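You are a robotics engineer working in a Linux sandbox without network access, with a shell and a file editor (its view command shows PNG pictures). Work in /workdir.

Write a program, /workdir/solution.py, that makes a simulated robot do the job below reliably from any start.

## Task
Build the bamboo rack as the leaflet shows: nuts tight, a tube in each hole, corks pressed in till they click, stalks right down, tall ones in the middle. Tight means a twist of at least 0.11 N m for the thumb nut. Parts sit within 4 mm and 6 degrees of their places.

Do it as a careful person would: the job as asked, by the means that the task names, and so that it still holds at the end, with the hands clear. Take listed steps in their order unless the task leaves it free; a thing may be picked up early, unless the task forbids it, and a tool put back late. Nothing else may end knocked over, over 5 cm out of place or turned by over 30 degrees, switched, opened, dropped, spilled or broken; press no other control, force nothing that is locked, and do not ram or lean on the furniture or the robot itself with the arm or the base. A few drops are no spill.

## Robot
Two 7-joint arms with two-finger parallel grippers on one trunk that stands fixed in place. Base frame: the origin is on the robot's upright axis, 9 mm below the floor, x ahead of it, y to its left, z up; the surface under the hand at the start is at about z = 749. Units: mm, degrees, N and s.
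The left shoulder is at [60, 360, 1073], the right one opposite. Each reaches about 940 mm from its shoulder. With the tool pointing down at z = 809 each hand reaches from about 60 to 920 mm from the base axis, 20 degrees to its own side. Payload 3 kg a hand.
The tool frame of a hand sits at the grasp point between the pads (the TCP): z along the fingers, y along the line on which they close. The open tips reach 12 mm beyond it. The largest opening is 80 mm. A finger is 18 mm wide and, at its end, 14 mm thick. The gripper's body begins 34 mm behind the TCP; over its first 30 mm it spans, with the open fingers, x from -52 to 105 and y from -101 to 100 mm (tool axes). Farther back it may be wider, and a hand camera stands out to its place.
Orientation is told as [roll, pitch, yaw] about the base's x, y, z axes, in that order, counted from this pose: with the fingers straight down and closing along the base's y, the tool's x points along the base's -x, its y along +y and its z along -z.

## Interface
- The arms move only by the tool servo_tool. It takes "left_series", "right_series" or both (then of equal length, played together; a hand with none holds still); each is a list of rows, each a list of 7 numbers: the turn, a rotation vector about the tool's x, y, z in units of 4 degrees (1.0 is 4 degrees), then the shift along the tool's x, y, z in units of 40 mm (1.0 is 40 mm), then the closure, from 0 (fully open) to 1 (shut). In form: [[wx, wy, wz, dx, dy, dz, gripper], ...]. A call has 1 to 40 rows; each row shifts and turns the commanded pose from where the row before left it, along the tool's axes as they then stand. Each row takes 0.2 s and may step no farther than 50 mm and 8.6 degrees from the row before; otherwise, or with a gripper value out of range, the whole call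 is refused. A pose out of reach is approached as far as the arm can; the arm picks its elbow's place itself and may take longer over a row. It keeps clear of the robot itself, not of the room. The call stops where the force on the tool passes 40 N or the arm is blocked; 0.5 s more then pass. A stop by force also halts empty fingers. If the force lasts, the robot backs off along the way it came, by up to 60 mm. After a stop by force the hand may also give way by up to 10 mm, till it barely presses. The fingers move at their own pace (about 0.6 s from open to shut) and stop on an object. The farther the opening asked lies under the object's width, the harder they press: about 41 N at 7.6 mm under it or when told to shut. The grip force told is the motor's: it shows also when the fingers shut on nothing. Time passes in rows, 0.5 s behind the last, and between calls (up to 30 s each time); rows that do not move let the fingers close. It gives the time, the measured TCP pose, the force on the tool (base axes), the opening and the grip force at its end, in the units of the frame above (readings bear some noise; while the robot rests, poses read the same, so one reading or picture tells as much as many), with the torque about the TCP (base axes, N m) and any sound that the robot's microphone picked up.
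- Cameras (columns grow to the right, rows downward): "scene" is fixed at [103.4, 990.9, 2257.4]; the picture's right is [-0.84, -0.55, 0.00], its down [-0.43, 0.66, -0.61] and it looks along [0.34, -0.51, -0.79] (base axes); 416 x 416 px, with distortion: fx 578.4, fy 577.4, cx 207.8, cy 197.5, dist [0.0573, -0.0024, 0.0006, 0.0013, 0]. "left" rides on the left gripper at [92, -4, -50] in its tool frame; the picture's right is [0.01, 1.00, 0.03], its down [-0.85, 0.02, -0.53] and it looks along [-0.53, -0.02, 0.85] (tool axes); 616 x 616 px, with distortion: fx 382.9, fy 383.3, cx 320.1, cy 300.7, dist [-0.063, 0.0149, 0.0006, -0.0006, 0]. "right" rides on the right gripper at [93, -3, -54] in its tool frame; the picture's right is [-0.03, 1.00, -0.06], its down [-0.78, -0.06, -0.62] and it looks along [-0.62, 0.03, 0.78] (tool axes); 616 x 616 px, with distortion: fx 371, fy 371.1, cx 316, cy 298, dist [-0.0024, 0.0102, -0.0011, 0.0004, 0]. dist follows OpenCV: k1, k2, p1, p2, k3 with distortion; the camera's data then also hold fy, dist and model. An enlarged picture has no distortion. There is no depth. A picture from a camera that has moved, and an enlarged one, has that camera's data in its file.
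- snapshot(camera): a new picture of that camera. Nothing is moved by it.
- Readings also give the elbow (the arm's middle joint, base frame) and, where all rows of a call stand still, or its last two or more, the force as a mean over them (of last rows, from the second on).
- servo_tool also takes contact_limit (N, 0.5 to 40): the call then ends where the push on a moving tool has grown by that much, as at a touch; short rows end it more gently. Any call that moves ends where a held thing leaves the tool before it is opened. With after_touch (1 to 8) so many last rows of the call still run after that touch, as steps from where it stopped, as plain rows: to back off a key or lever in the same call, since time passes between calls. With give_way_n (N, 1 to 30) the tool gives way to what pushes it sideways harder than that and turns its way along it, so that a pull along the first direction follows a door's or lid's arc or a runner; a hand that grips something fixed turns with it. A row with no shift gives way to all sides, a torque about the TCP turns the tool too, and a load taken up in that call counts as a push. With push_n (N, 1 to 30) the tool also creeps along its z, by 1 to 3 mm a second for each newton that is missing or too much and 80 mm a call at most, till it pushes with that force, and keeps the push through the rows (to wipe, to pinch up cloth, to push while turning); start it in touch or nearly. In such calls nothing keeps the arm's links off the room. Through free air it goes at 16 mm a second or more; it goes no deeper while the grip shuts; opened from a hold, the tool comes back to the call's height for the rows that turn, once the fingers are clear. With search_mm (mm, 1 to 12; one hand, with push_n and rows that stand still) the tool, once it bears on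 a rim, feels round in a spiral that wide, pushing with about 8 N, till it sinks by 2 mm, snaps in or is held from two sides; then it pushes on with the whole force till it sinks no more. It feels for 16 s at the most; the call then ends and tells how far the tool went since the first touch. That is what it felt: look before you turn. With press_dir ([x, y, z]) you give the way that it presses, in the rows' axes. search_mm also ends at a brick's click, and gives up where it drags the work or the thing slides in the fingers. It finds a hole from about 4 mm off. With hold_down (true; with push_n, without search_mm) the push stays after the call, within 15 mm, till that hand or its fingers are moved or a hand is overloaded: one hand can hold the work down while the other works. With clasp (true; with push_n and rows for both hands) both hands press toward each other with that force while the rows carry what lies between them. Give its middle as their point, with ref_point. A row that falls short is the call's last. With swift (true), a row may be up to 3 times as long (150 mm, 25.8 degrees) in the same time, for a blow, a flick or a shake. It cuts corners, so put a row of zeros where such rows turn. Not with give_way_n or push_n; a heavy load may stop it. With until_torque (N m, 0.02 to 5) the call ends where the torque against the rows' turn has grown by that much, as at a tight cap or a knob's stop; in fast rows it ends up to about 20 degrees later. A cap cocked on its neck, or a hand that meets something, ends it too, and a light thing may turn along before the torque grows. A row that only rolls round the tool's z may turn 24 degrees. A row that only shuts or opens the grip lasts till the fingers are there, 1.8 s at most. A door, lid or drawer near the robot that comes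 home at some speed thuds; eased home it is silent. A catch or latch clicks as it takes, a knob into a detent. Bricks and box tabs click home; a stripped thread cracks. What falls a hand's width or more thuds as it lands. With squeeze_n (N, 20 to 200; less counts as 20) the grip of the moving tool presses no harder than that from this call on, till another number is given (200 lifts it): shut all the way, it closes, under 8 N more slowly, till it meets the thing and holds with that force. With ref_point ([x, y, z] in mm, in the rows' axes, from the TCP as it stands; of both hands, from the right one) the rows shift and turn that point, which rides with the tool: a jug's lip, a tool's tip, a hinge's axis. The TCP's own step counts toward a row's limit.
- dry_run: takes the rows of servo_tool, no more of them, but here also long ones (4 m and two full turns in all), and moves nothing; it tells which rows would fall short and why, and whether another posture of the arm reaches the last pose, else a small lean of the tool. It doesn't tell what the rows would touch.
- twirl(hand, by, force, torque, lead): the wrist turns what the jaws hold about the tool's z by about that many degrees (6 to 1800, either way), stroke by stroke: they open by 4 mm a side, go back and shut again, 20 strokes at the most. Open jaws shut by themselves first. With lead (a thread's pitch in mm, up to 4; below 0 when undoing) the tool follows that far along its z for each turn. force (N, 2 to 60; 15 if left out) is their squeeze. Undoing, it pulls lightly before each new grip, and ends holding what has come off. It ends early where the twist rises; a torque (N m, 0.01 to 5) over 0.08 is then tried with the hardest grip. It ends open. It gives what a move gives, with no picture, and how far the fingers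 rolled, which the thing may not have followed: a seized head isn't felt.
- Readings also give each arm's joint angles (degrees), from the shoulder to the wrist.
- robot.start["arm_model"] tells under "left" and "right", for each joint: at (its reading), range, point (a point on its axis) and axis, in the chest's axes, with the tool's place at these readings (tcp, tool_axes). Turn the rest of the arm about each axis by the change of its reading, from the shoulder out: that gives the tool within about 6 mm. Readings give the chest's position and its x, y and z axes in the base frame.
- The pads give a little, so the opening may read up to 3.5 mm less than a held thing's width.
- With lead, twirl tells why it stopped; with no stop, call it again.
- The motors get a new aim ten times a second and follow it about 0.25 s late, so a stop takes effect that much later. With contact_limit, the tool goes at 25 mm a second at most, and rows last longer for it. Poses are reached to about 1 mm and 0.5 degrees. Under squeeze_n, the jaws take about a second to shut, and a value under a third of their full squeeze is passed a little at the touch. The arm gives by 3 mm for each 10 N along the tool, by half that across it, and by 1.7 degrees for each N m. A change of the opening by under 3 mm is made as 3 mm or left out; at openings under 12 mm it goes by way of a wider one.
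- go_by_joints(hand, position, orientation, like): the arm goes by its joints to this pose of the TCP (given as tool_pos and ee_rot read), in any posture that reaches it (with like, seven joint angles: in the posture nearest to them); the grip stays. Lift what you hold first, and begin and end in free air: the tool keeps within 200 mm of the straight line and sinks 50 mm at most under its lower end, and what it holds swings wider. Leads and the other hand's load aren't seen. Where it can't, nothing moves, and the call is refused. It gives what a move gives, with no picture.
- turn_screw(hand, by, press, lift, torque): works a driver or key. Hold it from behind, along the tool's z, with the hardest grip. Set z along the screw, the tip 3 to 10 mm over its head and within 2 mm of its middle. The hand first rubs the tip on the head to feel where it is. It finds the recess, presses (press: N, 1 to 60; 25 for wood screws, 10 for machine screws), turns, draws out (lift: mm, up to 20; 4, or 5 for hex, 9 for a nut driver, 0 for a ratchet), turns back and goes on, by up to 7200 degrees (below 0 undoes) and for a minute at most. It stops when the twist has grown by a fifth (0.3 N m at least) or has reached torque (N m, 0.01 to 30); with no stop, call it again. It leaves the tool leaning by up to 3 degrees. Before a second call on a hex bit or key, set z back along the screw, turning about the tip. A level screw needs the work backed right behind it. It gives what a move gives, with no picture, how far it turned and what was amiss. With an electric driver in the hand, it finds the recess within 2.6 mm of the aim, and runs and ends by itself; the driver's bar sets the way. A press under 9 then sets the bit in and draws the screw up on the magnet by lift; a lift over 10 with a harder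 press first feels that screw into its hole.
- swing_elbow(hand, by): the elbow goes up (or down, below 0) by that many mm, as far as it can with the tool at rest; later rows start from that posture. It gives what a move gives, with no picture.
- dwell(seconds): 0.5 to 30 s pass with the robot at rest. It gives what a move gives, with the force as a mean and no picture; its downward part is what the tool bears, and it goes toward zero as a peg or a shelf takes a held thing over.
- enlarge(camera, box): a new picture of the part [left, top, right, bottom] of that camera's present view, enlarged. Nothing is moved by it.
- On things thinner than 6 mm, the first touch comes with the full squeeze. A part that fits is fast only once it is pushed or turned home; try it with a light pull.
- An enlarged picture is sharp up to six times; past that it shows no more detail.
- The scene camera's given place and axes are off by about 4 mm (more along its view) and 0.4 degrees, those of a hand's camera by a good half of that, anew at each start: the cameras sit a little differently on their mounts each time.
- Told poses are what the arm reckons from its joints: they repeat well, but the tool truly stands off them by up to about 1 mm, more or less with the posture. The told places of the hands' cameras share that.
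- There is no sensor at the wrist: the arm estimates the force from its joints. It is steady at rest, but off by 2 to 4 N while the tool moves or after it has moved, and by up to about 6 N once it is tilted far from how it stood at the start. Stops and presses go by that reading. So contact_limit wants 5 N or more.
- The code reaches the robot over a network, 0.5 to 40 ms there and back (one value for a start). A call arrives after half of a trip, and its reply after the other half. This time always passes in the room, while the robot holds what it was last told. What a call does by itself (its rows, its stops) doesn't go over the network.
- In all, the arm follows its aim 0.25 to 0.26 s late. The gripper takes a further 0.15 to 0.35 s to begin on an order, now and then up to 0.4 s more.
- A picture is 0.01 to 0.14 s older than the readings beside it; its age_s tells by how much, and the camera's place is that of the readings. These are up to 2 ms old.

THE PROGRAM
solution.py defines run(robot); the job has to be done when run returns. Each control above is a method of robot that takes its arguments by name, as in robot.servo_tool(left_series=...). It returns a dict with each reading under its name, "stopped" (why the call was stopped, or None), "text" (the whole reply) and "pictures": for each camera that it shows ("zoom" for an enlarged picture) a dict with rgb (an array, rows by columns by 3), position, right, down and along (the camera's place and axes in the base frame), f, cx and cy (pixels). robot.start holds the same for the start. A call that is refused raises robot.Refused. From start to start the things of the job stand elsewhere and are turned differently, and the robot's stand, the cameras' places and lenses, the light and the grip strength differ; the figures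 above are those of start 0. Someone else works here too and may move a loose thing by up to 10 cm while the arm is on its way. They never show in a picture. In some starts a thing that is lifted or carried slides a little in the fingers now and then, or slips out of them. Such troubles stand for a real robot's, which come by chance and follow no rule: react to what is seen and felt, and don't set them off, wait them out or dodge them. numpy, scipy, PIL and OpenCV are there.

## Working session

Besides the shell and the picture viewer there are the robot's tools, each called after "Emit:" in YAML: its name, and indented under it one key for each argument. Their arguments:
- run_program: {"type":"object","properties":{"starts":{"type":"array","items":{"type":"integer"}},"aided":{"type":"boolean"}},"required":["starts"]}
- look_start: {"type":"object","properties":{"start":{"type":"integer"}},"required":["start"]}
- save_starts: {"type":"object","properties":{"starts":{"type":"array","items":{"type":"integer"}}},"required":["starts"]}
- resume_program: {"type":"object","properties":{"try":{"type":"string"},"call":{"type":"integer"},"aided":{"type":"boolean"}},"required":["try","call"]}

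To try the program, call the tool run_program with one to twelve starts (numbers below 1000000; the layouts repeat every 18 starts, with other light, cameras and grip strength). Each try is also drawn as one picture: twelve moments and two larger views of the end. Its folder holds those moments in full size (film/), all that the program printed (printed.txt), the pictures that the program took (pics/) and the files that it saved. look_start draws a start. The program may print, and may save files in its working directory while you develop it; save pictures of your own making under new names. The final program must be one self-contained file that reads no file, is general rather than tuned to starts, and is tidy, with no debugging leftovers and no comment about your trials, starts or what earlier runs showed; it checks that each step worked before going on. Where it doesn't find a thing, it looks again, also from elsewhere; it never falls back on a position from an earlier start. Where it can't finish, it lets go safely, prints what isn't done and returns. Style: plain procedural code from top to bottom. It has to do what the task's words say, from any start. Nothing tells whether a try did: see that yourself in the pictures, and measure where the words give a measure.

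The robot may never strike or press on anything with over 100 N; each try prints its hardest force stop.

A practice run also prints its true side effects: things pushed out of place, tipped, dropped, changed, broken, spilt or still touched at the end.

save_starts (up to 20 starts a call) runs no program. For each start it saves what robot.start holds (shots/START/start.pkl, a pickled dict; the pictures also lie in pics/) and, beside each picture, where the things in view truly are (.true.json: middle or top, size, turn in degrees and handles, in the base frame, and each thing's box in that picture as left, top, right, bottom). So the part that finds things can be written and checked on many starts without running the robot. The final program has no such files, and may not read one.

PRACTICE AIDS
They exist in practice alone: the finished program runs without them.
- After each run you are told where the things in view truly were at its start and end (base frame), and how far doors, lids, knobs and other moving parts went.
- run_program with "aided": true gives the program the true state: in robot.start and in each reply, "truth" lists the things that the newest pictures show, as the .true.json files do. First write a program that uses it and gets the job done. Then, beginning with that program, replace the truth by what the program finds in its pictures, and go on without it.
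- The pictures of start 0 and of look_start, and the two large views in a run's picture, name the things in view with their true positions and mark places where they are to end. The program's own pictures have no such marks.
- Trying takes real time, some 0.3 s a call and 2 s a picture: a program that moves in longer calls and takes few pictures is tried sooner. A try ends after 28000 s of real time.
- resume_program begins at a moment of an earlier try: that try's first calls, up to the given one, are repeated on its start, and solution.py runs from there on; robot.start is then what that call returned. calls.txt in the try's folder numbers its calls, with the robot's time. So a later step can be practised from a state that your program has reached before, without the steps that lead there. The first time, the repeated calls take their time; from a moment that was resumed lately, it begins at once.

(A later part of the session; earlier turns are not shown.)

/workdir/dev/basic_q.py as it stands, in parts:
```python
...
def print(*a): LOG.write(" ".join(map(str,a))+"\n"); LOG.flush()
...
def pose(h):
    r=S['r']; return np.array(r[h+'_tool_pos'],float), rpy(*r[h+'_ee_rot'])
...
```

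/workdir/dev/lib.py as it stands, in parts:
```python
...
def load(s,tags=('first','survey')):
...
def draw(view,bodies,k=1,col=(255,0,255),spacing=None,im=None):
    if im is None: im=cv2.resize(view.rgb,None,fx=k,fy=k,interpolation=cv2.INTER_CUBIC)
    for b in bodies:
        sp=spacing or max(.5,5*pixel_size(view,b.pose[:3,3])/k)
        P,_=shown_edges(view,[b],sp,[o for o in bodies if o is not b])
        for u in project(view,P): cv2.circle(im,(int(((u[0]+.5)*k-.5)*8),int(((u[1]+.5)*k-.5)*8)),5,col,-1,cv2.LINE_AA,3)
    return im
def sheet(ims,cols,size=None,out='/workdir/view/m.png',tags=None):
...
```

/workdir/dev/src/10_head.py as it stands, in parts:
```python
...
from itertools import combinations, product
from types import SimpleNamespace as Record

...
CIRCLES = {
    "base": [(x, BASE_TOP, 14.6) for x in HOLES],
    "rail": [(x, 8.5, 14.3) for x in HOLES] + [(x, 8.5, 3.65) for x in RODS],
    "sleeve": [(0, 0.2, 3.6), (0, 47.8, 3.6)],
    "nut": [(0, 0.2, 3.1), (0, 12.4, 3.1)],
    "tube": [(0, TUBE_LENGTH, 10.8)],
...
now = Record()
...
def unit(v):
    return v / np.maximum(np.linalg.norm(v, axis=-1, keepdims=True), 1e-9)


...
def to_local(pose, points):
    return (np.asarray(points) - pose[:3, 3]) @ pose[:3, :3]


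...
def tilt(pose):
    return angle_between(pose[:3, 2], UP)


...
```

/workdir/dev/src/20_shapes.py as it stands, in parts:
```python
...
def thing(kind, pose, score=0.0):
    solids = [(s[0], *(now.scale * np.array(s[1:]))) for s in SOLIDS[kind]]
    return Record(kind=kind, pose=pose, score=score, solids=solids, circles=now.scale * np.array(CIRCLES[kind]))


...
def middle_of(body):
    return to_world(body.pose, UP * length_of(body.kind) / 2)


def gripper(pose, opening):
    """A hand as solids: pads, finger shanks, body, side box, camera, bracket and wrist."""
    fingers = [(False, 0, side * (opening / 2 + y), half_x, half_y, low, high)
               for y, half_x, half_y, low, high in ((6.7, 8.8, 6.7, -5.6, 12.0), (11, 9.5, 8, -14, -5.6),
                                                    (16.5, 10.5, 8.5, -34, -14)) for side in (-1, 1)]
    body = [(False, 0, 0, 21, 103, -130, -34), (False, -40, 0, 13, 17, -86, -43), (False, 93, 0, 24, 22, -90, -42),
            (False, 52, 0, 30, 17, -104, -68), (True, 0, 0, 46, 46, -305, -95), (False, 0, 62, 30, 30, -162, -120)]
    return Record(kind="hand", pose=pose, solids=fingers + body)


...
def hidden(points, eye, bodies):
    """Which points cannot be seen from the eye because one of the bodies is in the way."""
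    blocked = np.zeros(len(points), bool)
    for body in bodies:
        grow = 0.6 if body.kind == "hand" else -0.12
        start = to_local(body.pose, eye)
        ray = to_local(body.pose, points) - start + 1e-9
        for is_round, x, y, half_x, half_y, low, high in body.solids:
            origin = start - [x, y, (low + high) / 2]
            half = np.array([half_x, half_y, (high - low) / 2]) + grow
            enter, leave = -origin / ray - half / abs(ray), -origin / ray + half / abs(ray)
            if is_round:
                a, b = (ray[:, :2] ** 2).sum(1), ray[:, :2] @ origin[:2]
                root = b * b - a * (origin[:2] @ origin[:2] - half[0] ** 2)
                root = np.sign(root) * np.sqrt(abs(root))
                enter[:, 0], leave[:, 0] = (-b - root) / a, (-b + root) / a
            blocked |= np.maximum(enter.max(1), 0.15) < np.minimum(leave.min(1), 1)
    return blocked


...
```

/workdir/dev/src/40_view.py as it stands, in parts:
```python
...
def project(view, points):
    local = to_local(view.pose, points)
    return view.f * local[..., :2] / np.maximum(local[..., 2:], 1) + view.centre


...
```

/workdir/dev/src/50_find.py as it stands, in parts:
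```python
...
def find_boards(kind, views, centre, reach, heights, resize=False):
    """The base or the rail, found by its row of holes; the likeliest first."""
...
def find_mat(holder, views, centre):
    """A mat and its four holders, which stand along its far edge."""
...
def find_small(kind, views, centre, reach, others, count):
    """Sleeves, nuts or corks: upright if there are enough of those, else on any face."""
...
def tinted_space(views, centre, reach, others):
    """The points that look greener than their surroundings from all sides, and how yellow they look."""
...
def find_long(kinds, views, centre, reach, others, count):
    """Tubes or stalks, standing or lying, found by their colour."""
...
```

```bash
cd /workdir/dev; cat > t3.py <<'E'
from lib import *
def cmp(found,T):
    out=[]
    for b in found:
        m=middle_of(b); c=[t for t in T if t['kind']==b.kind]
        t=min(c,key=lambda t:np.linalg.norm(np.array(t['centre'])-m)) if c else None
        e=np.linalg.norm(np.array(t['centre'])-m) if t else 99
        out.append('%s%.2f/%s%s'%(b.kind[0] if 'stalk' in b.kind else '',b.score,'%.1f'%e if e<20 else '?' if b.kind=='cork' else 'XXX',' t%d'%tilt(b.pose) if tilt(b.pose)>3 else ''))
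    return ', '.join(out)
for s in map(int,sys.argv[1:]):
    V,pts,T=load(s); t=time.time()
    c=np.array(T[0]['centre'])+[3,3,0]
    base=find_boards('base',V,c,(100,100),range(722,761,5),True)[0]; now.scale=base.scale; now.table=base.pose[2,3]
    L=c+[0,290,0];R=c+[0,-290,0]; L[0]=R[0]=730
    rail=find_boards('rail',V,L,(200,200),[now.table+18],True)[0]; now.scale=rail.scale
    now.scenery=find_mat('tube holder',V,L)+find_mat('stalk holder',V,R)
    print(s,'%.1f'%(time.time()-t),cmp([base,rail],T),np.round([b.score for b in now.scenery],2),'rail z %.1f'%(rail.pose[2,3]-now.table))
    O=[base,rail]+now.scenery; C=np.array([730,c[1],0]); RE=(250,550)
    for kinds,n in ((('short stalk','tall stalk'),4),(('tube',),4)):
        t=time.time(); F=find_long(kinds,V,C,RE,O,n); O+=F; print('   ',kinds[0],len(F),'%.1fs'%(time.time()-t),cmp(F,T))
        if os.environ.get('D'): print('      ',cmp(now.debug,T),[int(b.run/now.scale) for b in now.debug])
    for kind,n in (('cork',4),('sleeve',2),('nut',2)):
        if os.environ.get('D'): break
        t=time.time(); F=find_small(kind,V,C,RE,O,n); O+=F; print('   ',kind,len(F),'%.1fs'%(time.time()-t),cmp(F,T))
if len(sys.argv)==2: sheet([draw(V[i],O) for i in (4,5,6,10,11,12)],3)
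E
python3 t3.py 0
```

```text
0 17.3 0.86/0.6, 0.91/0.5 [0.72 0.84 0.88 0.84 0.88 0.72 0.77 0.84 0.61 0.62] rail z 17.2
    short stalk 4 14.5s s0.72/3.3, t0.67/2.2 t89, s0.64/2.0 t83, t0.60/1.2 t89
    tube 4 17.4s 0.60/0.9 t179, 0.59/0.9, 0.59/1.0 t179, 0.56/1.2 t179
    cork 4 5.7s 0.89/1.0, 0.87/?, 0.82/1.0, 0.77/?
    sleeve 2 4.4s 0.84/1.1, 0.80/1.2
    nut 2 4.1s 0.81/1.2 t4, 0.74/0.9
```

View /workdir/view/m.png

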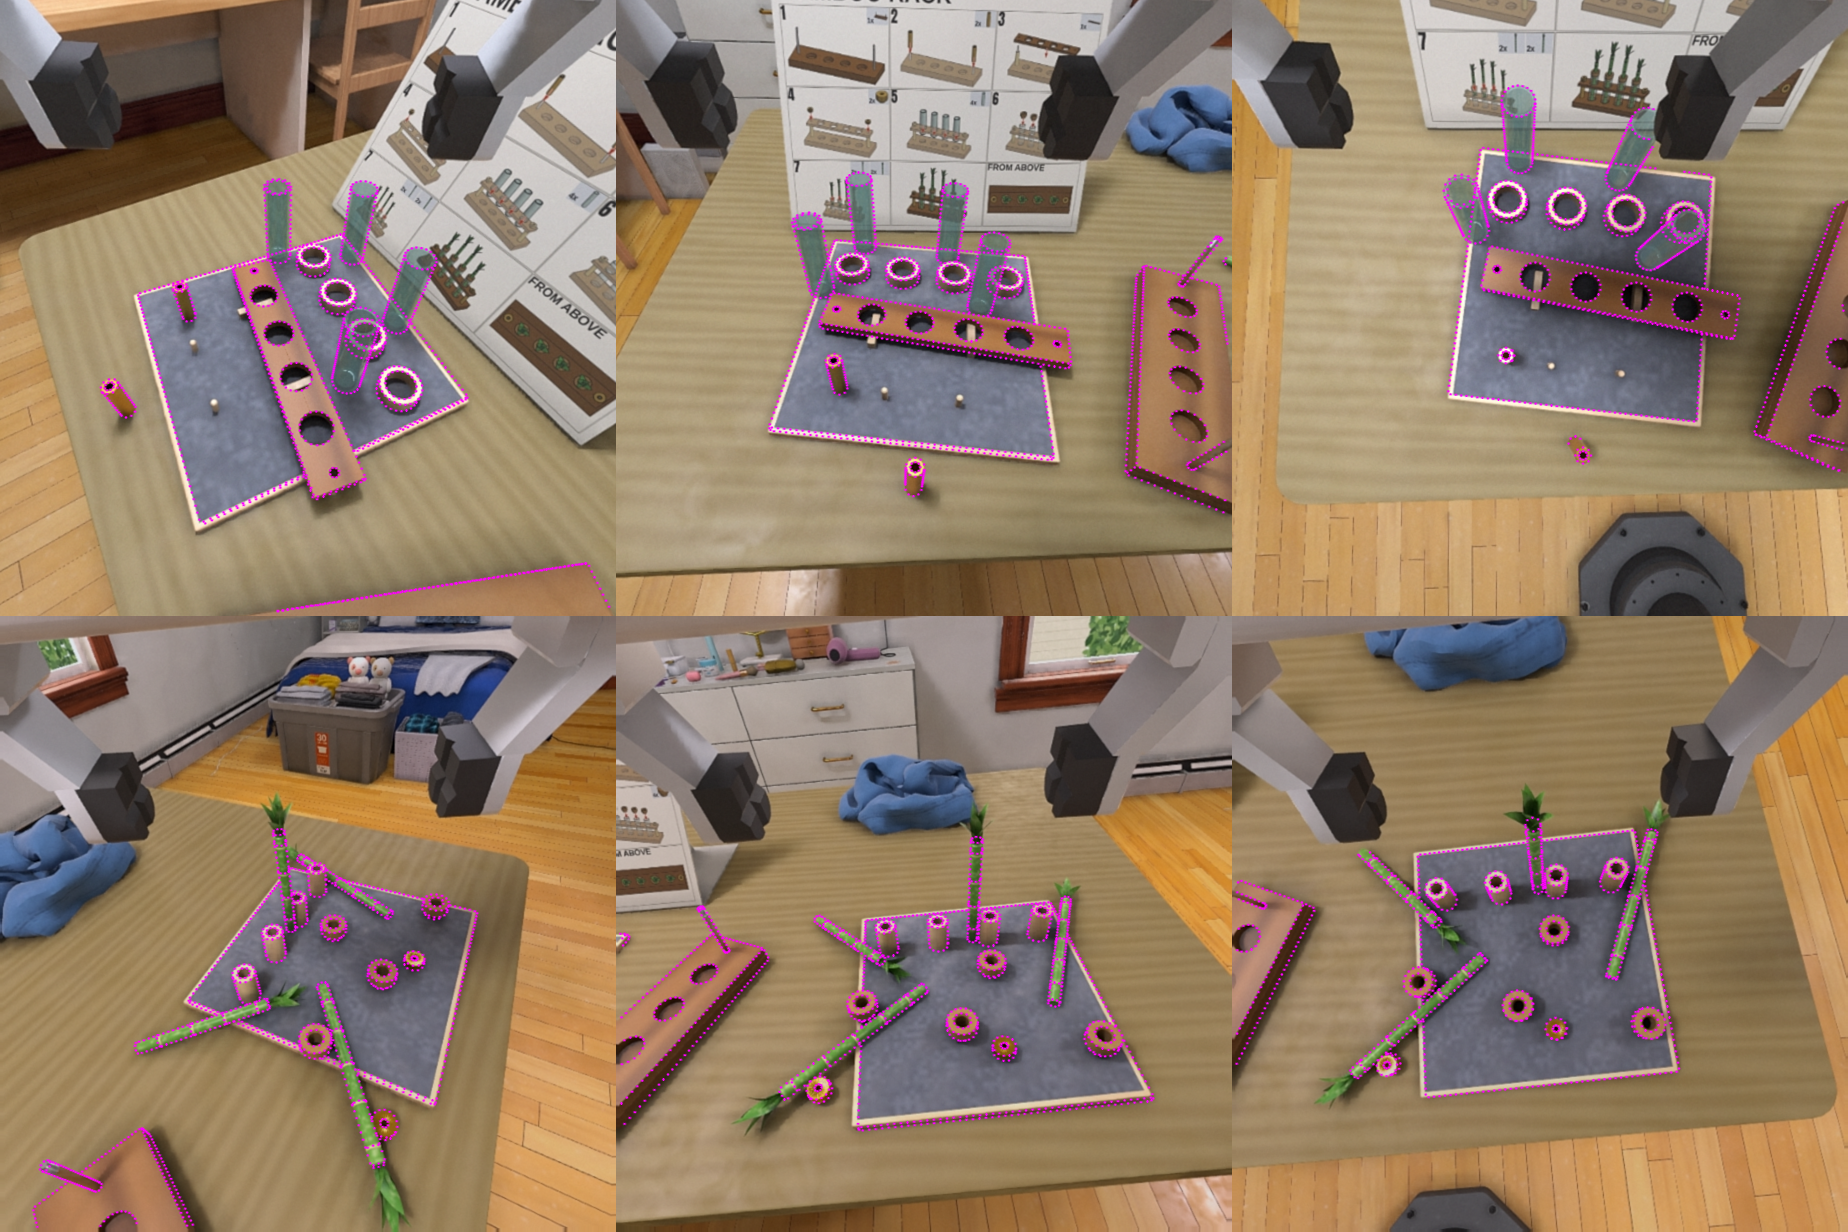

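```bash
cd /workdir/dev; (python3 t3.py 1 2 3 4 5 6 7 8 9 10 11 12 13 14 15 16 17 > /tmp/det.txt 2>&1 &) ; cat > t4.py <<'E'
from lib import *
ims=[]
G,_,T=load(0,('geo',)); ims+=[G[i].rgb for i in (3,4,5)]
for s,k,vs in ((4,0,(4,5,6)),(4,1,(4,6,7)),(5,0,(4,5,6)),(2,0,(4,6,7))):
    V,pts,T=load(s); t=[t for t in T if t['kind']=='tube' and t.get('tilt',0)>30][k]; print(t)
    for i in vs:
        u=project(V[i],np.array(t['centre'],float)); ims.append(cv2.resize(cv2.getRectSubPix(V[i].rgb,(130,130),tuple(np.clip(u,0,600))),(616,616),interpolation=cv2.INTER_CUBIC))
sheet(ims,5,390)
E
python3 t4.py
```

```text
{'name': 'glass tube', 'centre': [791.0, 575.0, 745.0], 'size': [26.0, 26.0, 94.0], 'yaw': 1.0, 'tilt': 90, 'foot_top_z': [729.0, 761.0], 'kind': 'tube'}
{'name': 'glass tube', 'centre': [817.0, 206.0, 745.0], 'size': [26.0, 26.0, 94.0], 'yaw': 0.0, 'tilt': 90, 'foot_top_z': [727.0, 763.0], 'kind': 'tube'}
{'name': 'glass tube', 'centre': [859.0, 592.0, 750.0], 'size': [26.0, 26.0, 93.0], 'yaw': 87.0, 'tilt': 90, 'foot_top_z': [734.0, 766.0], 'kind': 'tube'}
{'name': 'glass tube', 'centre': [931.0, 437.0, 756.0], 'size': [28.0, 28.0, 99.0], 'yaw': 166.0, 'tilt': 90, 'foot_top_z': [738.0, 775.0], 'kind': 'tube'}
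```

View /workdir/view/m.png

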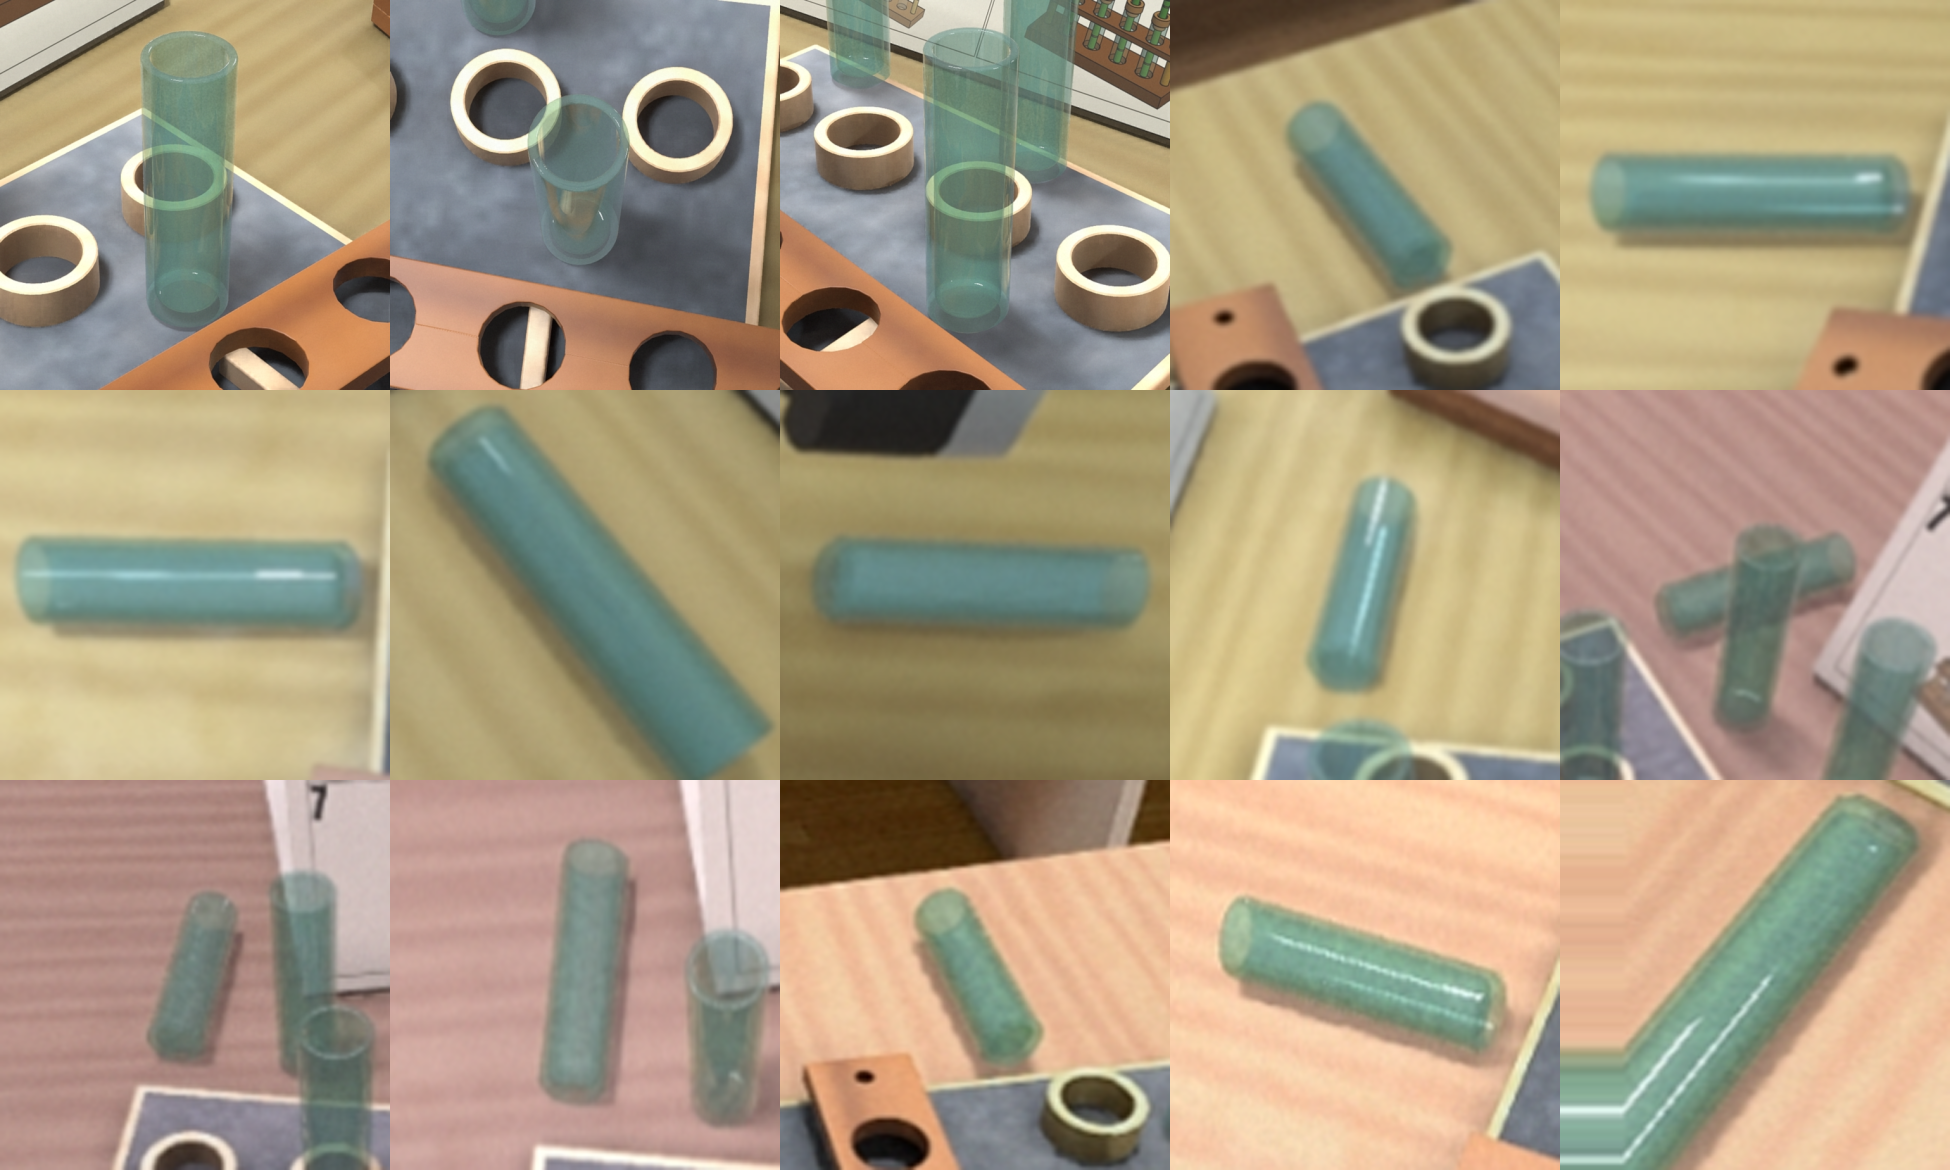

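```bash
sleep 570; cat /tmp/det.txt
```

```text
(no output)
```

```bash
sleep 420; cat /tmp/det.txt; ps aux | grep t3.py | head -2
```

```text
agent     2450  0.0  0.0   4320  2660 ?        S    10:24   0:00 grep t3.py
```

```bash
cd /workdir/dev; cat > t4.py <<'E'
from lib import *
for s in (0,15):
    A=pickle.load(open(f'/workdir/data/{s}/pics.pkl','rb'))
    for p in A:
        if 'read' in p: h=p['cam']; r=p['read']; print(h[0],np.round(r[h+'_tool_pos']),np.round(r[h+'_ee_rot']),np.round(r[h+'_joint angles']),np.round(r[h+'_elbow']),r['time_s'])
E
python3 t4.py; sleep 200; cat /tmp/det.txt
```

```text
l [ 540.  258. 1133.] [  0.  -5. -35.] [ 11. -14.   0. 126.   2.  64. -25.] [  61.  359. 1400.] 3.1
r [ 541.  -98. 1133.] [ 0. -5. 35.] [ 18.  -5.  10. 117.   2.  63.  -8.] [ 105. -330. 1395.] 6.0
l [ 617.   72. 1041.] [-0. -2.  0.] [ 18.  14.  10. 105.  -4.  59.  30.] [ 204.  297. 1360.] 10.6
l [ 698.  174. 1067.] [  0.  22. -20.] [ 12.  41.   8.  56.  -6. 105.  -1.] [ 321.  293. 1257.] 12.3
l [ 665.  233. 1051.] [-0. -5. 60.] [ 16.  12.  -3. 106.  -5.  60.  75.] [ 203.  324. 1364.] 15.1
l [ 568.  361. 1050.] [ 0. -8. -0.] [  9.  -9.  -9. 134.  -2.  46.   1.] [  91.  368. 1398.] 17.4
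l [ 713.  409. 1066.] [ 0. 26.  0.] [  2.  42. -10.  55.   4. 109.  -7.] [ 333.  365. 1252.] 19.2
l [ 729.  490. 1050.] [  0.  -2. -85.] [-13.  24.   2.  88.   1.  67. -97.] [ 262.  404. 1326.] 22.2
l [620. 432. 971.] [ -0. -20. -50.] [-14.   7.   4. 129.  28.  38. -81.] [ 176.  383. 1377.] 24.9
l [ 726.  314. 1024.] [ 0. 20. -0.] [ 2. 39.  3. 66. -1. 95.  4.] [ 323.  348. 1266.] 29.2
l [580. 217. 956.] [ -0. -25.  35.] [ 18.   4.  -0. 137. -42.  30.  87.] [ 158.  329. 1383.] 33.2
l [ 660.  388. 1001.] [  0. -20. -50.] [ 11.   9. -17. 121.  29.  42. -76.] [ 192.  359. 1372.] 37.7
l [ 736.  273. 1052.] [ 0. 20.  0.] [ 17.  46. -20.  53.  14. 104.   1.] [ 336.  303. 1239.] 41.2
l [620. 172. 986.] [ -0. -25.  35.] [ 54.  10. -33. 126. -27.  35.  78.] [ 168.  288. 1373.] 44.4
l [588. 190. 974.] [  0. -20. -50.] [ 45.   4. -28. 135.  27.  27. -55.] [ 152.  322. 1384.] 48.6
l [ 693.   72. 1026.] [-0. 20. -0.] [ 36.  49. -27.  52.  26. 102.  15.] [ 314.  221. 1224.] 52.3
l [546. -26. 959.] [  0. -25.  35.] [ 91.  28. -51. 115.  -5.  42.  83.] [ 121.  167. 1329.] 55.5
l [469. 464. 968.] [  0. -20. -50.] [ 57. -68. -81. 150. -61.  57. -28.] [ -30.  646. 1203.] 59.9
l [ 574.  346. 1021.] [ 0. 20. -0.] [ 113.  -32. -101.  110.  -26.   86.   23.] [ 206.  496. 1332.] 63.6
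l [428. 247. 955.] [ -0. -25.  35.] [ 58. -26. -39. 161. -62.  42. 104.] [  61.  456. 1385.] 66.7
r [ 619.   71. 1040.] [-0. -2. -0.] [ 23.  30.  20.  82. -12.  68.  44.] [ 258. -247. 1307.] 72.8
r [ 655.  -60. 1067.] [ 0. 22. 20.] [ 15.  42.  20.  56.  -9. 105.  11.] [ 314. -264. 1254.] 74.4
r [ 665.  -89. 1050.] [  0.  -5. -60.] [20. 21.  7. 93. -8. 66. 90.] [ 235. -287. 1339.] 77.2
r [ 568. -218. 1051.] [ 0. -8.  0.] [ 10.  -6.   6. 130.  -2.  48.  17.] [ 108. -343. 1396.] 79.5
r [ 713. -274. 1066.] [-0. 25.  0.] [  5.  42.   2.  54.   1. 108.   7.] [ 332. -331. 1251.] 81.3
r [ 728. -346. 1050.] [ 0. -2. 85.] [-10.  22.  13.  92.  -3.  66. -82.] [ 255. -376. 1335.] 84.3
r [ 675. -284.  959.] [ -0. -20. -40.] [ 16.  15.  -7. 120. -24.  34.  68.] [ 219. -325. 1356.] 89.0
r [ 749. -383. 1010.] [ 0. 20. -0.] [-1. 46. -2. 55.  1. 99. -2.] [ 346. -366. 1231.] 92.6
r [ 653. -481.  943.] [  0. -25.  35.] [-23.  14.  10. 125.  35.  28. -78.] [ 211. -409. 1359.] 96.0
r [ 542. -166.  958.] [ -0. -20. -40.] [-12.   2.  37. 136. -33.  38.  91.] [ 148. -328. 1386.] 100.0
r [ 667. -265. 1013.] [ 0. 20.  0.] [-17.  30.  31.  87. -11.  86.  16.] [ 283. -383. 1310.] 103.5
r [ 521. -363.  944.] [  0. -25.  35.] [-24.  -8.  25. 152.  53.  21. -81.] [ 104. -341. 1396.] 106.7
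r [ 679. -176. 1040.] [  0. -20. -40.] [-31.  24.  57. 106. -45.  59.  86.] [ 240. -386. 1345.] 110.9
r [ 714. -284. 1094.] [ 0. 20.  0.] [-24.  49.  57.  57. -32. 110.  22.] [ 332. -406. 1248.] 114.1
r [ 657. -372. 1026.] [ -0. -25.  35.] [-86.  44.  87. 125. -46.  39. -10.] [ 158. -575. 1299.] 117.5
r [676. -35. 959.] [  0. -20. -40.] [ -5.  39.  46.  94. -54.  63. 101.] [ 307. -322. 1283.] 121.2
r [ 724. -156. 1011.] [ 0. 20.  0.] [-10.  58.  54.  53. -33. 103.  31.] [ 360. -347. 1201.] 124.8
r [ 654. -231.  943.] [ -0. -25.  35.] [-60.  40.  69. 126. -58.  26.  13.] [ 240. -514. 1297.] 128.2
l [ 541.  258. 1132.] [ -0.  -5. -35.] [  6. -15.   5. 127.   4.  64. -26.] [  59.  352. 1400.] 3.0
r [ 541.  -99. 1132.] [ 0. -5. 35.] [ 29.  -5.  -1. 116.   1.  64.  -7.] [ 108. -334. 1395.] 5.9
l [ 617.  316. 1040.] [ 0. -2. -0.] [  0.   3.   4. 121.  -0.  55.   5.] [ 156.  353. 1385.] 10.6
l [ 725.  403. 1067.] [  0.  22. -20.] [ -2.  39.   2.  60.  -9. 102. -20.] [ 323.  367. 1266.] 12.2
l [ 666.  475. 1051.] [ 0. -5. 60.] [ -1.  11.  -9. 108.  -3.  58.  51.] [ 201.  376. 1367.] 15.0
l [ 568.  605. 1050.] [-0. -8.  0.] [-12.   0. -14. 123.   5.  49. -30.] [ 136.  398. 1388.] 17.4
l [ 669.  620. 1065.] [ 0. 25. -0.] [-13.  42. -13.  56.  -2. 106. -24.] [ 320.  437. 1255.] 19.1
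l [ 720.  729. 1050.] [  0.  -2. -85.] [ -31.   44.    3.   56.    0.   81. -114.] [ 300.  501. 1243.] 22.2
r [ 549.  230. 1042.] [-0. -2. -0.] [ 42.  46.  15.  56. -13.  78.  56.] [ 254. -155. 1237.] 29.6
r [ 566.   82. 1066.] [ 0. 22. 20.] [ 28.  43.  20.  56.  -4. 104.  24.] [ 288. -209. 1252.] 31.3
r [ 636.  128. 1051.] [  0.  -5. -60.] [ 40.  44.   3.  56.  -7.  81. 103.] [ 271. -178. 1244.] 34.1
r [ 568.   25. 1051.] [-0. -8.  0.] [ 28.  14.  11. 106.  -9.  55.  43.] [ 187. -274. 1361.] 36.5
r [ 652.  -72. 1065.] [ 0. 25. -0.] [ 17.  40.   9.  60.   5. 104.  26.] [ 308. -269. 1265.] 38.0
r [ 729. -103. 1050.] [ 0. -2. 85.] [  6.  33.  19.  77.  -9.  71. -59.] [ 292. -306. 1296.] 41.0
1 17.4 0.88/0.6, 0.94/1.0 [0.77 0.68 0.82 0.77 0.87 0.72 0.81 0.68 0.7  0.61] rail z 17.9
    short stalk 4 13.8s t0.72/2.3, s0.66/1.4 t86, s0.60/1.7, s0.45/XXX t88
    tube 4 19.3s 0.73/2.2 t178, 0.65/1.7 t179, 0.55/0.8, 0.55/2.2 t179
    cork 4 5.7s 0.88/0.3, 0.85/?, 0.83/0.3, 0.82/?
    sleeve 2 4.3s 0.87/0.8, 0.85/0.6
    nut 2 3.6s 0.77/1.4 t5, 0.73/0.8 t4
2 15.2 0.86/1.4, 0.92/1.4 [0.71 0.84 0.87 0.79 0.82 0.68 0.64 0.71 0.77 0.67] rail z 17.3
    short stalk 4 22.0s s0.72/0.9, s0.71/2.3, t0.70/2.6 t84, t0.68/1.7 t89
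    tube 4 28.7s 0.76/1.6 t90, 0.75/1.9 t179, 0.57/0.8 t179, 0.54/1.3 t179
    cork 4 5.1s 0.91/1.0, 0.89/0.7, 0.87/?, 0.85/?
    sleeve 2 4.2s 0.84/1.0, 0.84/1.3
    nut 2 3.3s 0.84/0.4 t4, 0.75/0.8 t5
3 15.0 0.88/0.4, 0.91/1.0 [0.73 0.81 0.88 0.88 0.89 0.79 0.89 0.69 0.73 0.73] rail z 16.7
    short stalk 4 12.0s s0.73/2.1, s0.72/2.8, t0.63/1.0 t84, t0.63/2.0
    tube 4 16.4s 0.77/2.3 t179, 0.62/2.0 t179, 0.62/1.9 t179, 0.61/2.1 t178
    cork 4 5.0s 0.92/1.1, 0.89/?, 0.85/0.7, 0.84/?
    sleeve 2 4.3s 0.81/1.3, 0.80/0.7
    nut 2 3.6s 0.73/1.0 t3, 0.70/0.5 t6
4 15.4 0.84/0.5, 0.92/0.2 [0.72 0.78 0.83 0.78 0.9  0.72 0.81 0.82 0.8  0.73] rail z 16.5
    short stalk 4 15.7s s0.66/2.2 t86, s0.58/2.1 t89, t0.58/0.7 t88, t0.57/1.1 t93
    tube 4 17.7s 0.76/0.8 t90, 0.68/1.5 t179, 0.61/2.1 t90, 0.54/0.8
    cork 4 4.8s 0.86/1.4, 0.85/?, 0.81/?, 0.72/0.6
    sleeve 2 4.2s 0.84/0.3, 0.81/1.2
    nut 2 3.9s 0.81/0.8 t6, 0.76/1.1
5 15.7 0.86/1.4, 0.92/1.5 [0.77 0.75 0.62 0.89 0.92 0.74 0.83 0.63 0.65 0.46] rail z 16.6
    short stalk 4 13.2s t0.74/2.0, s0.70/1.7, t0.69/1.7, s0.49/0.5 t88
    tube 4 19.7s 0.64/2.1 t178, 0.58/1.0 t178, 0.55/1.7 t177, 0.51/1.5 t91
    cork 4 5.7s 0.88/?, 0.88/1.1, 0.87/1.1, 0.81/?
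    sleeve 2 4.2s 0.79/0.6, 0.71/0.9
    nut 2 4.3s 0.82/1.4 t5, 0.73/0.9 t4
6 14.5 0.86/0.8, 0.93/1.1 [0.62 0.89 0.81 0.89 0.92 0.68 0.75 0.72 0.57 0.71] rail z 17.1
    short stalk 4 17.9s s0.71/1.9, s0.66/1.9 t89, t0.65/2.2, t0.55/2.7 t87
    tube 4 22.8s 0.76/1.6 t179, 0.69/1.4 t179, 0.60/1.0 t179, 0.55/0.8 t179
    cork 4 5.4s 0.88/0.5, 0.87/?, 0.82/0.3, 0.81/?
    sleeve 2 4.2s 0.86/1.0, 0.84/0.7
    nut 2 3.3s 0.80/1.1 t3, 0.67/1.4 t8
7 15.5 0.83/1.1, 0.89/0.6 [0.66 0.81 0.77 0.89 0.93 0.76 0.8  0.68 0.71 0.69] rail z 18.2
    short stalk 4 19.6s s0.67/1.0, t0.65/3.0, s0.52/2.3, t0.45/2.4 t87
    tube 4 24.5s 0.68/0.9 t179, 0.67/1.6 t179, 0.64/1.1 t179, 0.64/1.2 t179
    cork 4 5.5s 0.90/?, 0.89/0.9, 0.89/0.2, 0.75/?
    sleeve 2 4.4s 0.83/0.4, 0.80/0.8
    nut 2 68.1s 0.76/0.9 t3, 0.58/XXX t87
8 15.0 0.88/1.7, 0.92/0.6 [0.64 0.72 0.85 0.92 0.93 0.72 0.84 0.82 0.61 0.41] rail z 17.0
    short stalk 4 19.6s s0.69/2.9, t0.68/2.2, t0.63/1.4 t86, s0.63/0.4 t83
    tube 4 25.5s 0.60/1.3 t179, 0.57/1.0 t179, 0.51/3.6 t176, 0.47/2.3 t173
    cork 4 5.2s 0.87/1.6, 0.84/?, 0.77/1.8, 0.70/?
    sleeve 2 4.0s 0.86/0.9, 0.81/1.4
    nut 2 3.4s 0.80/1.9 t4, 0.78/1.8 t6
9 14.6 0.87/1.4, 0.93/1.1 [0.67 0.79 0.8  0.82 0.9  0.74 0.85 0.71 0.6  0.74] rail z 18.0
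    short stalk 4 13.3s t0.71/1.3 t86, s0.68/0.6, s0.65/0.7, t0.57/2.4 t89
    tube 4 16.7s 0.67/0.9 t179, 0.63/1.0 t179, 0.58/1.3 t179, 0.46/3.8 t179
    cork 4 4.6s 0.89/1.3, 0.88/1.2, 0.87/?, 0.85/?
    sleeve 2 3.6s 0.83/0.7, 0.78/1.4
    nut 2 3.6s 0.79/1.5 t5, 0.76/1.1 t4
10 14.4 0.84/0.5, 0.92/0.9 [0.78 0.81 0.85 0.76 0.9  0.72 0.56 0.61 0.63 0.75] rail z 16.7
    short stalk 4 17.4s t0.70/2.8, s0.68/1.6, s0.54/XXX t91, s0.51/1.6
    tube 4 25.0s 0.79/1.9 t179, 0.66/2.0 t178, 0.56/1.9 t179, 0.40/XXX t89
    cork 4 5.4s 0.91/0.7, 0.91/?, 0.90/0.7, 0.88/?
    sleeve 2 3.8s 0.79/1.3, 0.71/1.5
    nut 2 3.3s 0.79/1.8 t7, 0.74/1.2 t5
11 15.1 0.87/0.7, 0.92/0.7 [0.68 0.88 0.89 0.75 0.86 0.69 0.84 0.65 0.67 0.75] rail z 18.1
    short stalk 4 20.0s t0.74/2.2, s0.68/0.7 t84, s0.68/2.0, s0.65/XXX t89
    tube 4 26.5s 0.70/1.5 t179, 0.63/1.6 t179, 0.59/1.3 t179, 0.53/1.2 t179
    cork 4 5.8s 0.94/0.6, 0.93/?, 0.90/?, 0.84/0.9
    sleeve 2 4.1s 0.80/1.4, 0.75/0.9
    nut 2 4.1s 0.83/1.5 t3, 0.77/1.1
12 14.0 0.86/0.9, 0.91/0.4 [0.72 0.79 0.81 0.79 0.87 0.71 0.87 0.73 0.6  0.53] rail z 17.8
    short stalk 4 12.4s t0.70/2.8, s0.66/2.5, s0.65/2.3, t0.51/1.6 t89
    tube 4 15.6s 0.64/1.9 t179, 0.57/1.2, 0.53/1.1, 0.53/0.8
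    cork 4 5.4s 0.91/1.0, 0.90/0.4, 0.89/?, 0.71/?
    sleeve 2 4.2s 0.72/1.4, 0.70/1.2
    nut 2 3.5s 0.83/0.8, 0.72/0.5 t5
13 15.7 0.86/1.1, 0.91/0.9 [0.73 0.75 0.73 0.71 0.82 0.72 0.82 0.8  0.75 0.71] rail z 17.0
    short stalk 4 14.7s s0.68/1.7 t89, t0.65/0.9 t85, t0.62/XXX t89, t0.51/0.8 t87
    tube 4 16.4s 0.70/1.5 t179, 0.56/2.0, 0.56/0.3 t178, 0.54/1.0 t178
    cork 4 5.5s 0.89/0.6, 0.89/0.4, 0.86/?, 0.71/?
    sleeve 2 4.0s 0.78/0.9, 0.77/1.0
    nut 2 3.7s 0.78/1.1 t5, 0.72/1.0 t3
14 14.1 0.86/1.4, 0.93/0.8 [0.7  0.89 0.83 0.77 0.79 0.64 0.65 0.75 0.57 0.68] rail z 17.2
    short stalk 4 17.4s s0.63/1.0, s0.62/0.9, t0.47/2.2 t87, t0.45/2.4 t89
    tube 4 21.1s 0.82/0.5 t179, 0.65/0.5 t179, 0.61/0.7 t179, 0.56/0.3 t179
    cork 4 4.8s 0.90/0.8, 0.88/?, 0.87/?, 0.80/1.4
    sleeve 2 4.0s 0.83/0.8, 0.80/0.8
    nut 2 3.6s 0.80/0.7 t4, 0.69/1.0 t4
15 13.0 0.89/1.1, 0.92/0.7 [0.75 0.85 0.86 0.88 0.93 0.74 0.81 0.78 0.63 0.72] rail z 17.5
    short stalk 4 13.2s t0.75/1.6, s0.71/1.6, s0.68/1.3 t89, t0.52/2.7 t90
    tube 4 15.8s 0.72/0.7, 0.71/1.8 t179, 0.71/2.0 t179, 0.67/2.0 t179
    cork 4 5.2s 0.90/0.7, 0.87/?, 0.78/?, 0.74/1.5
    sleeve 2 3.4s 0.89/0.8, 0.86/1.3
    nut 2 3.5s 0.84/0.7 t3, 0.83/1.2
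16 15.4 0.88/1.5, 0.92/1.0 [0.79 0.88 0.86 0.8  0.89 0.74 0.84 0.68 0.74 0.69] rail z 17.9
    short stalk 4 18.4s t0.76/1.8, s0.76/1.7, s0.68/0.7 t88, t0.63/1.4 t87
    tube 4 24.6s 0.76/1.4 t179, 0.72/1.3 t179, 0.65/1.1, 0.63/0.8 t59
    cork 4 6.0s 0.89/?, 0.89/1.0, 0.84/?, 0.78/0.4
    sleeve 2 4.2s 0.85/1.2, 0.78/0.8
    nut 2 3.9s 0.83/0.4 t5, 0.80/1.3 t5
17 18.3 0.84/1.0, 0.92/1.3 [0.75 0.77 0.86 0.81 0.82 0.74 0.81 0.53 0.73 0.54] rail z 18.0
    short stalk 4 21.0s t0.71/3.1, s0.69/1.9, s0.68/0.9 t88, s0.55/XXX t86
    tube 4 28.1s 0.72/2.0 t179, 0.70/1.7 t179, 0.70/2.5 t178, 0.56/1.6 t179
    cork 4 6.1s 0.89/0.4, 0.88/1.3, 0.87/?, 0.57/?
    sleeve 2 4.9s 0.77/1.3, 0.76/0.9
    nut 2 4.2s 0.80/0.2 t6, 0.74/0.8 t4
```

```bash
cd /workdir/dev; python3 - <<'E'
p='src/20_shapes.py'; s=open(p).read()
s=s.replace('''    return Record(kind=kind, pose=pose, score=score, solids=solids, circles=now.scale * np.array(CIRCLES[kind]))
''','''    return Record(kind=kind, pose=pose, score=score, solids=solids, ball=ball_round(solids),
                  circles=now.scale * np.array(CIRCLES[kind]))


def ball_round(solids):
    """Height of the middle and radius of a ball on the z axis that holds all the solids."""
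    middle = (min([s[5] for s in solids], default=0) + max([s[6] for s in solids], default=0)) / 2
    return middle, max([hypot(abs(x) + half_x, abs(y) + half_y, max(middle - low, high - middle))
                        for _, x, y, half_x, half_y, low, high in solids], default=0)
''')
s=s.replace('''solids=fingers + body)''','''solids=fingers + body, ball=(-140, 190))''')
s=s.replace('''    for body in bodies:
        grow = 0.6 if body.kind == "hand" else -0.12
        start = to_local(body.pose, eye)
        ray = to_local(body.pose, points) - start + 1e-9
''','''    sight = unit(points - eye)
    for body in bodies:
        toward = body.pose[:3, 3] + body.ball[0] * body.pose[:3, 2] - eye
        near = np.flatnonzero((sight @ toward) ** 2 > toward @ toward - body.ball[1] ** 2)
        if not len(near):
            continue
        grow = 0.6 if body.kind == "hand" else -0.12
        start = to_local(body.pose, eye)
        ray = to_local(body.pose, points[near]) - start + 1e-9
''').replace("            blocked |= np.maximum","            blocked[near] |= np.maximum")
open(p,'w').write(s)
p='src/10_head.py'; s=open(p).read()
s=s.replace("from types import","from math import hypot\nfrom types import"); open(p,'w').write(s)
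E
cat >> lib.py <<'E'
def cmp(found,T):
    out=[]
    for b in found:
        m=middle_of(b); c=[t for t in T if t['kind']==b.kind]
        t=min(c,key=lambda t:np.linalg.norm(np.array(t['centre'])-m)) if c else None
        e=np.linalg.norm(np.array(t['centre'])-m) if t else 99
        out.append('%s%.2f/%s%s'%(b.kind[0] if 'stalk' in b.kind else '',b.score,'%.1f'%e if e<20 else '?' if b.kind=='cork' else 'XXX',' t%d'%tilt(b.pose) if tilt(b.pose)>3 else ''))
    return ', '.join(out)
def fixed(s):
    V,pts,T=load(s); f=f'/workdir/data/{s}/fixed.pkl'; c=np.array(T[0]['centre'],float)
    if not os.path.exists(f):
        base=find_boards('base',V,c,(100,100),[T[0]['foot_top_z'][0]],True)[0]; now.scale=base.scale; now.table=base.pose[2,3]
        L=c+[0,290,0];R=c+[0,-290,0]; L[0]=R[0]=730
        rail=find_boards('rail',V,L,(200,200),[now.table+18],True)[0]; now.scale=rail.scale
        sc=find_mat('tube holder',V,L)+find_mat('stalk holder',V,R)
        pickle.dump((now.scale,now.table,[(b.kind,b.pose) for b in [base,rail]+sc]),open(f,'wb'))
    now.scale,now.table,B=pickle.load(open(f,'rb')); B=[thing(*b) for b in B]; now.scenery=B[2:]
    return V,pts,T,B,np.array([730,c[1],0])
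E
cat > t3.py <<'E'
from lib import *
ims=[]
for s in map(int,sys.argv[1:]):
    V,pts,T,O,C=fixed(s); t=time.time()
    P,Y=tinted_space(V,C,(250,550),O); print(s,time.time()-t,len(P))
    im=np.zeros((616,616,3),np.uint8)
    for k in np.argsort(P[:,2]):
        p=P[k]; cv2.circle(im,(int(308+(p[1]-C[1]+290)*1.3),int(308+(p[0]-780)*1.3)),2,(int(min(255,(p[2]-now.table)*8)),255*int(Y[k]>.45),200*int(Y[k]<=.45)),-1)
    ims+=[im,V[12].rgb]
sheet(ims,4,490)
E
python3 t3.py 1 10 11 13 17 7
```

```text
1 2.2828497886657715 20361
10 2.254973888397217 46552
11 3.536151647567749 33316
13 1.9149768352508545 21174
17 2.700575113296509 42532
7 2.3777809143066406 25857
```

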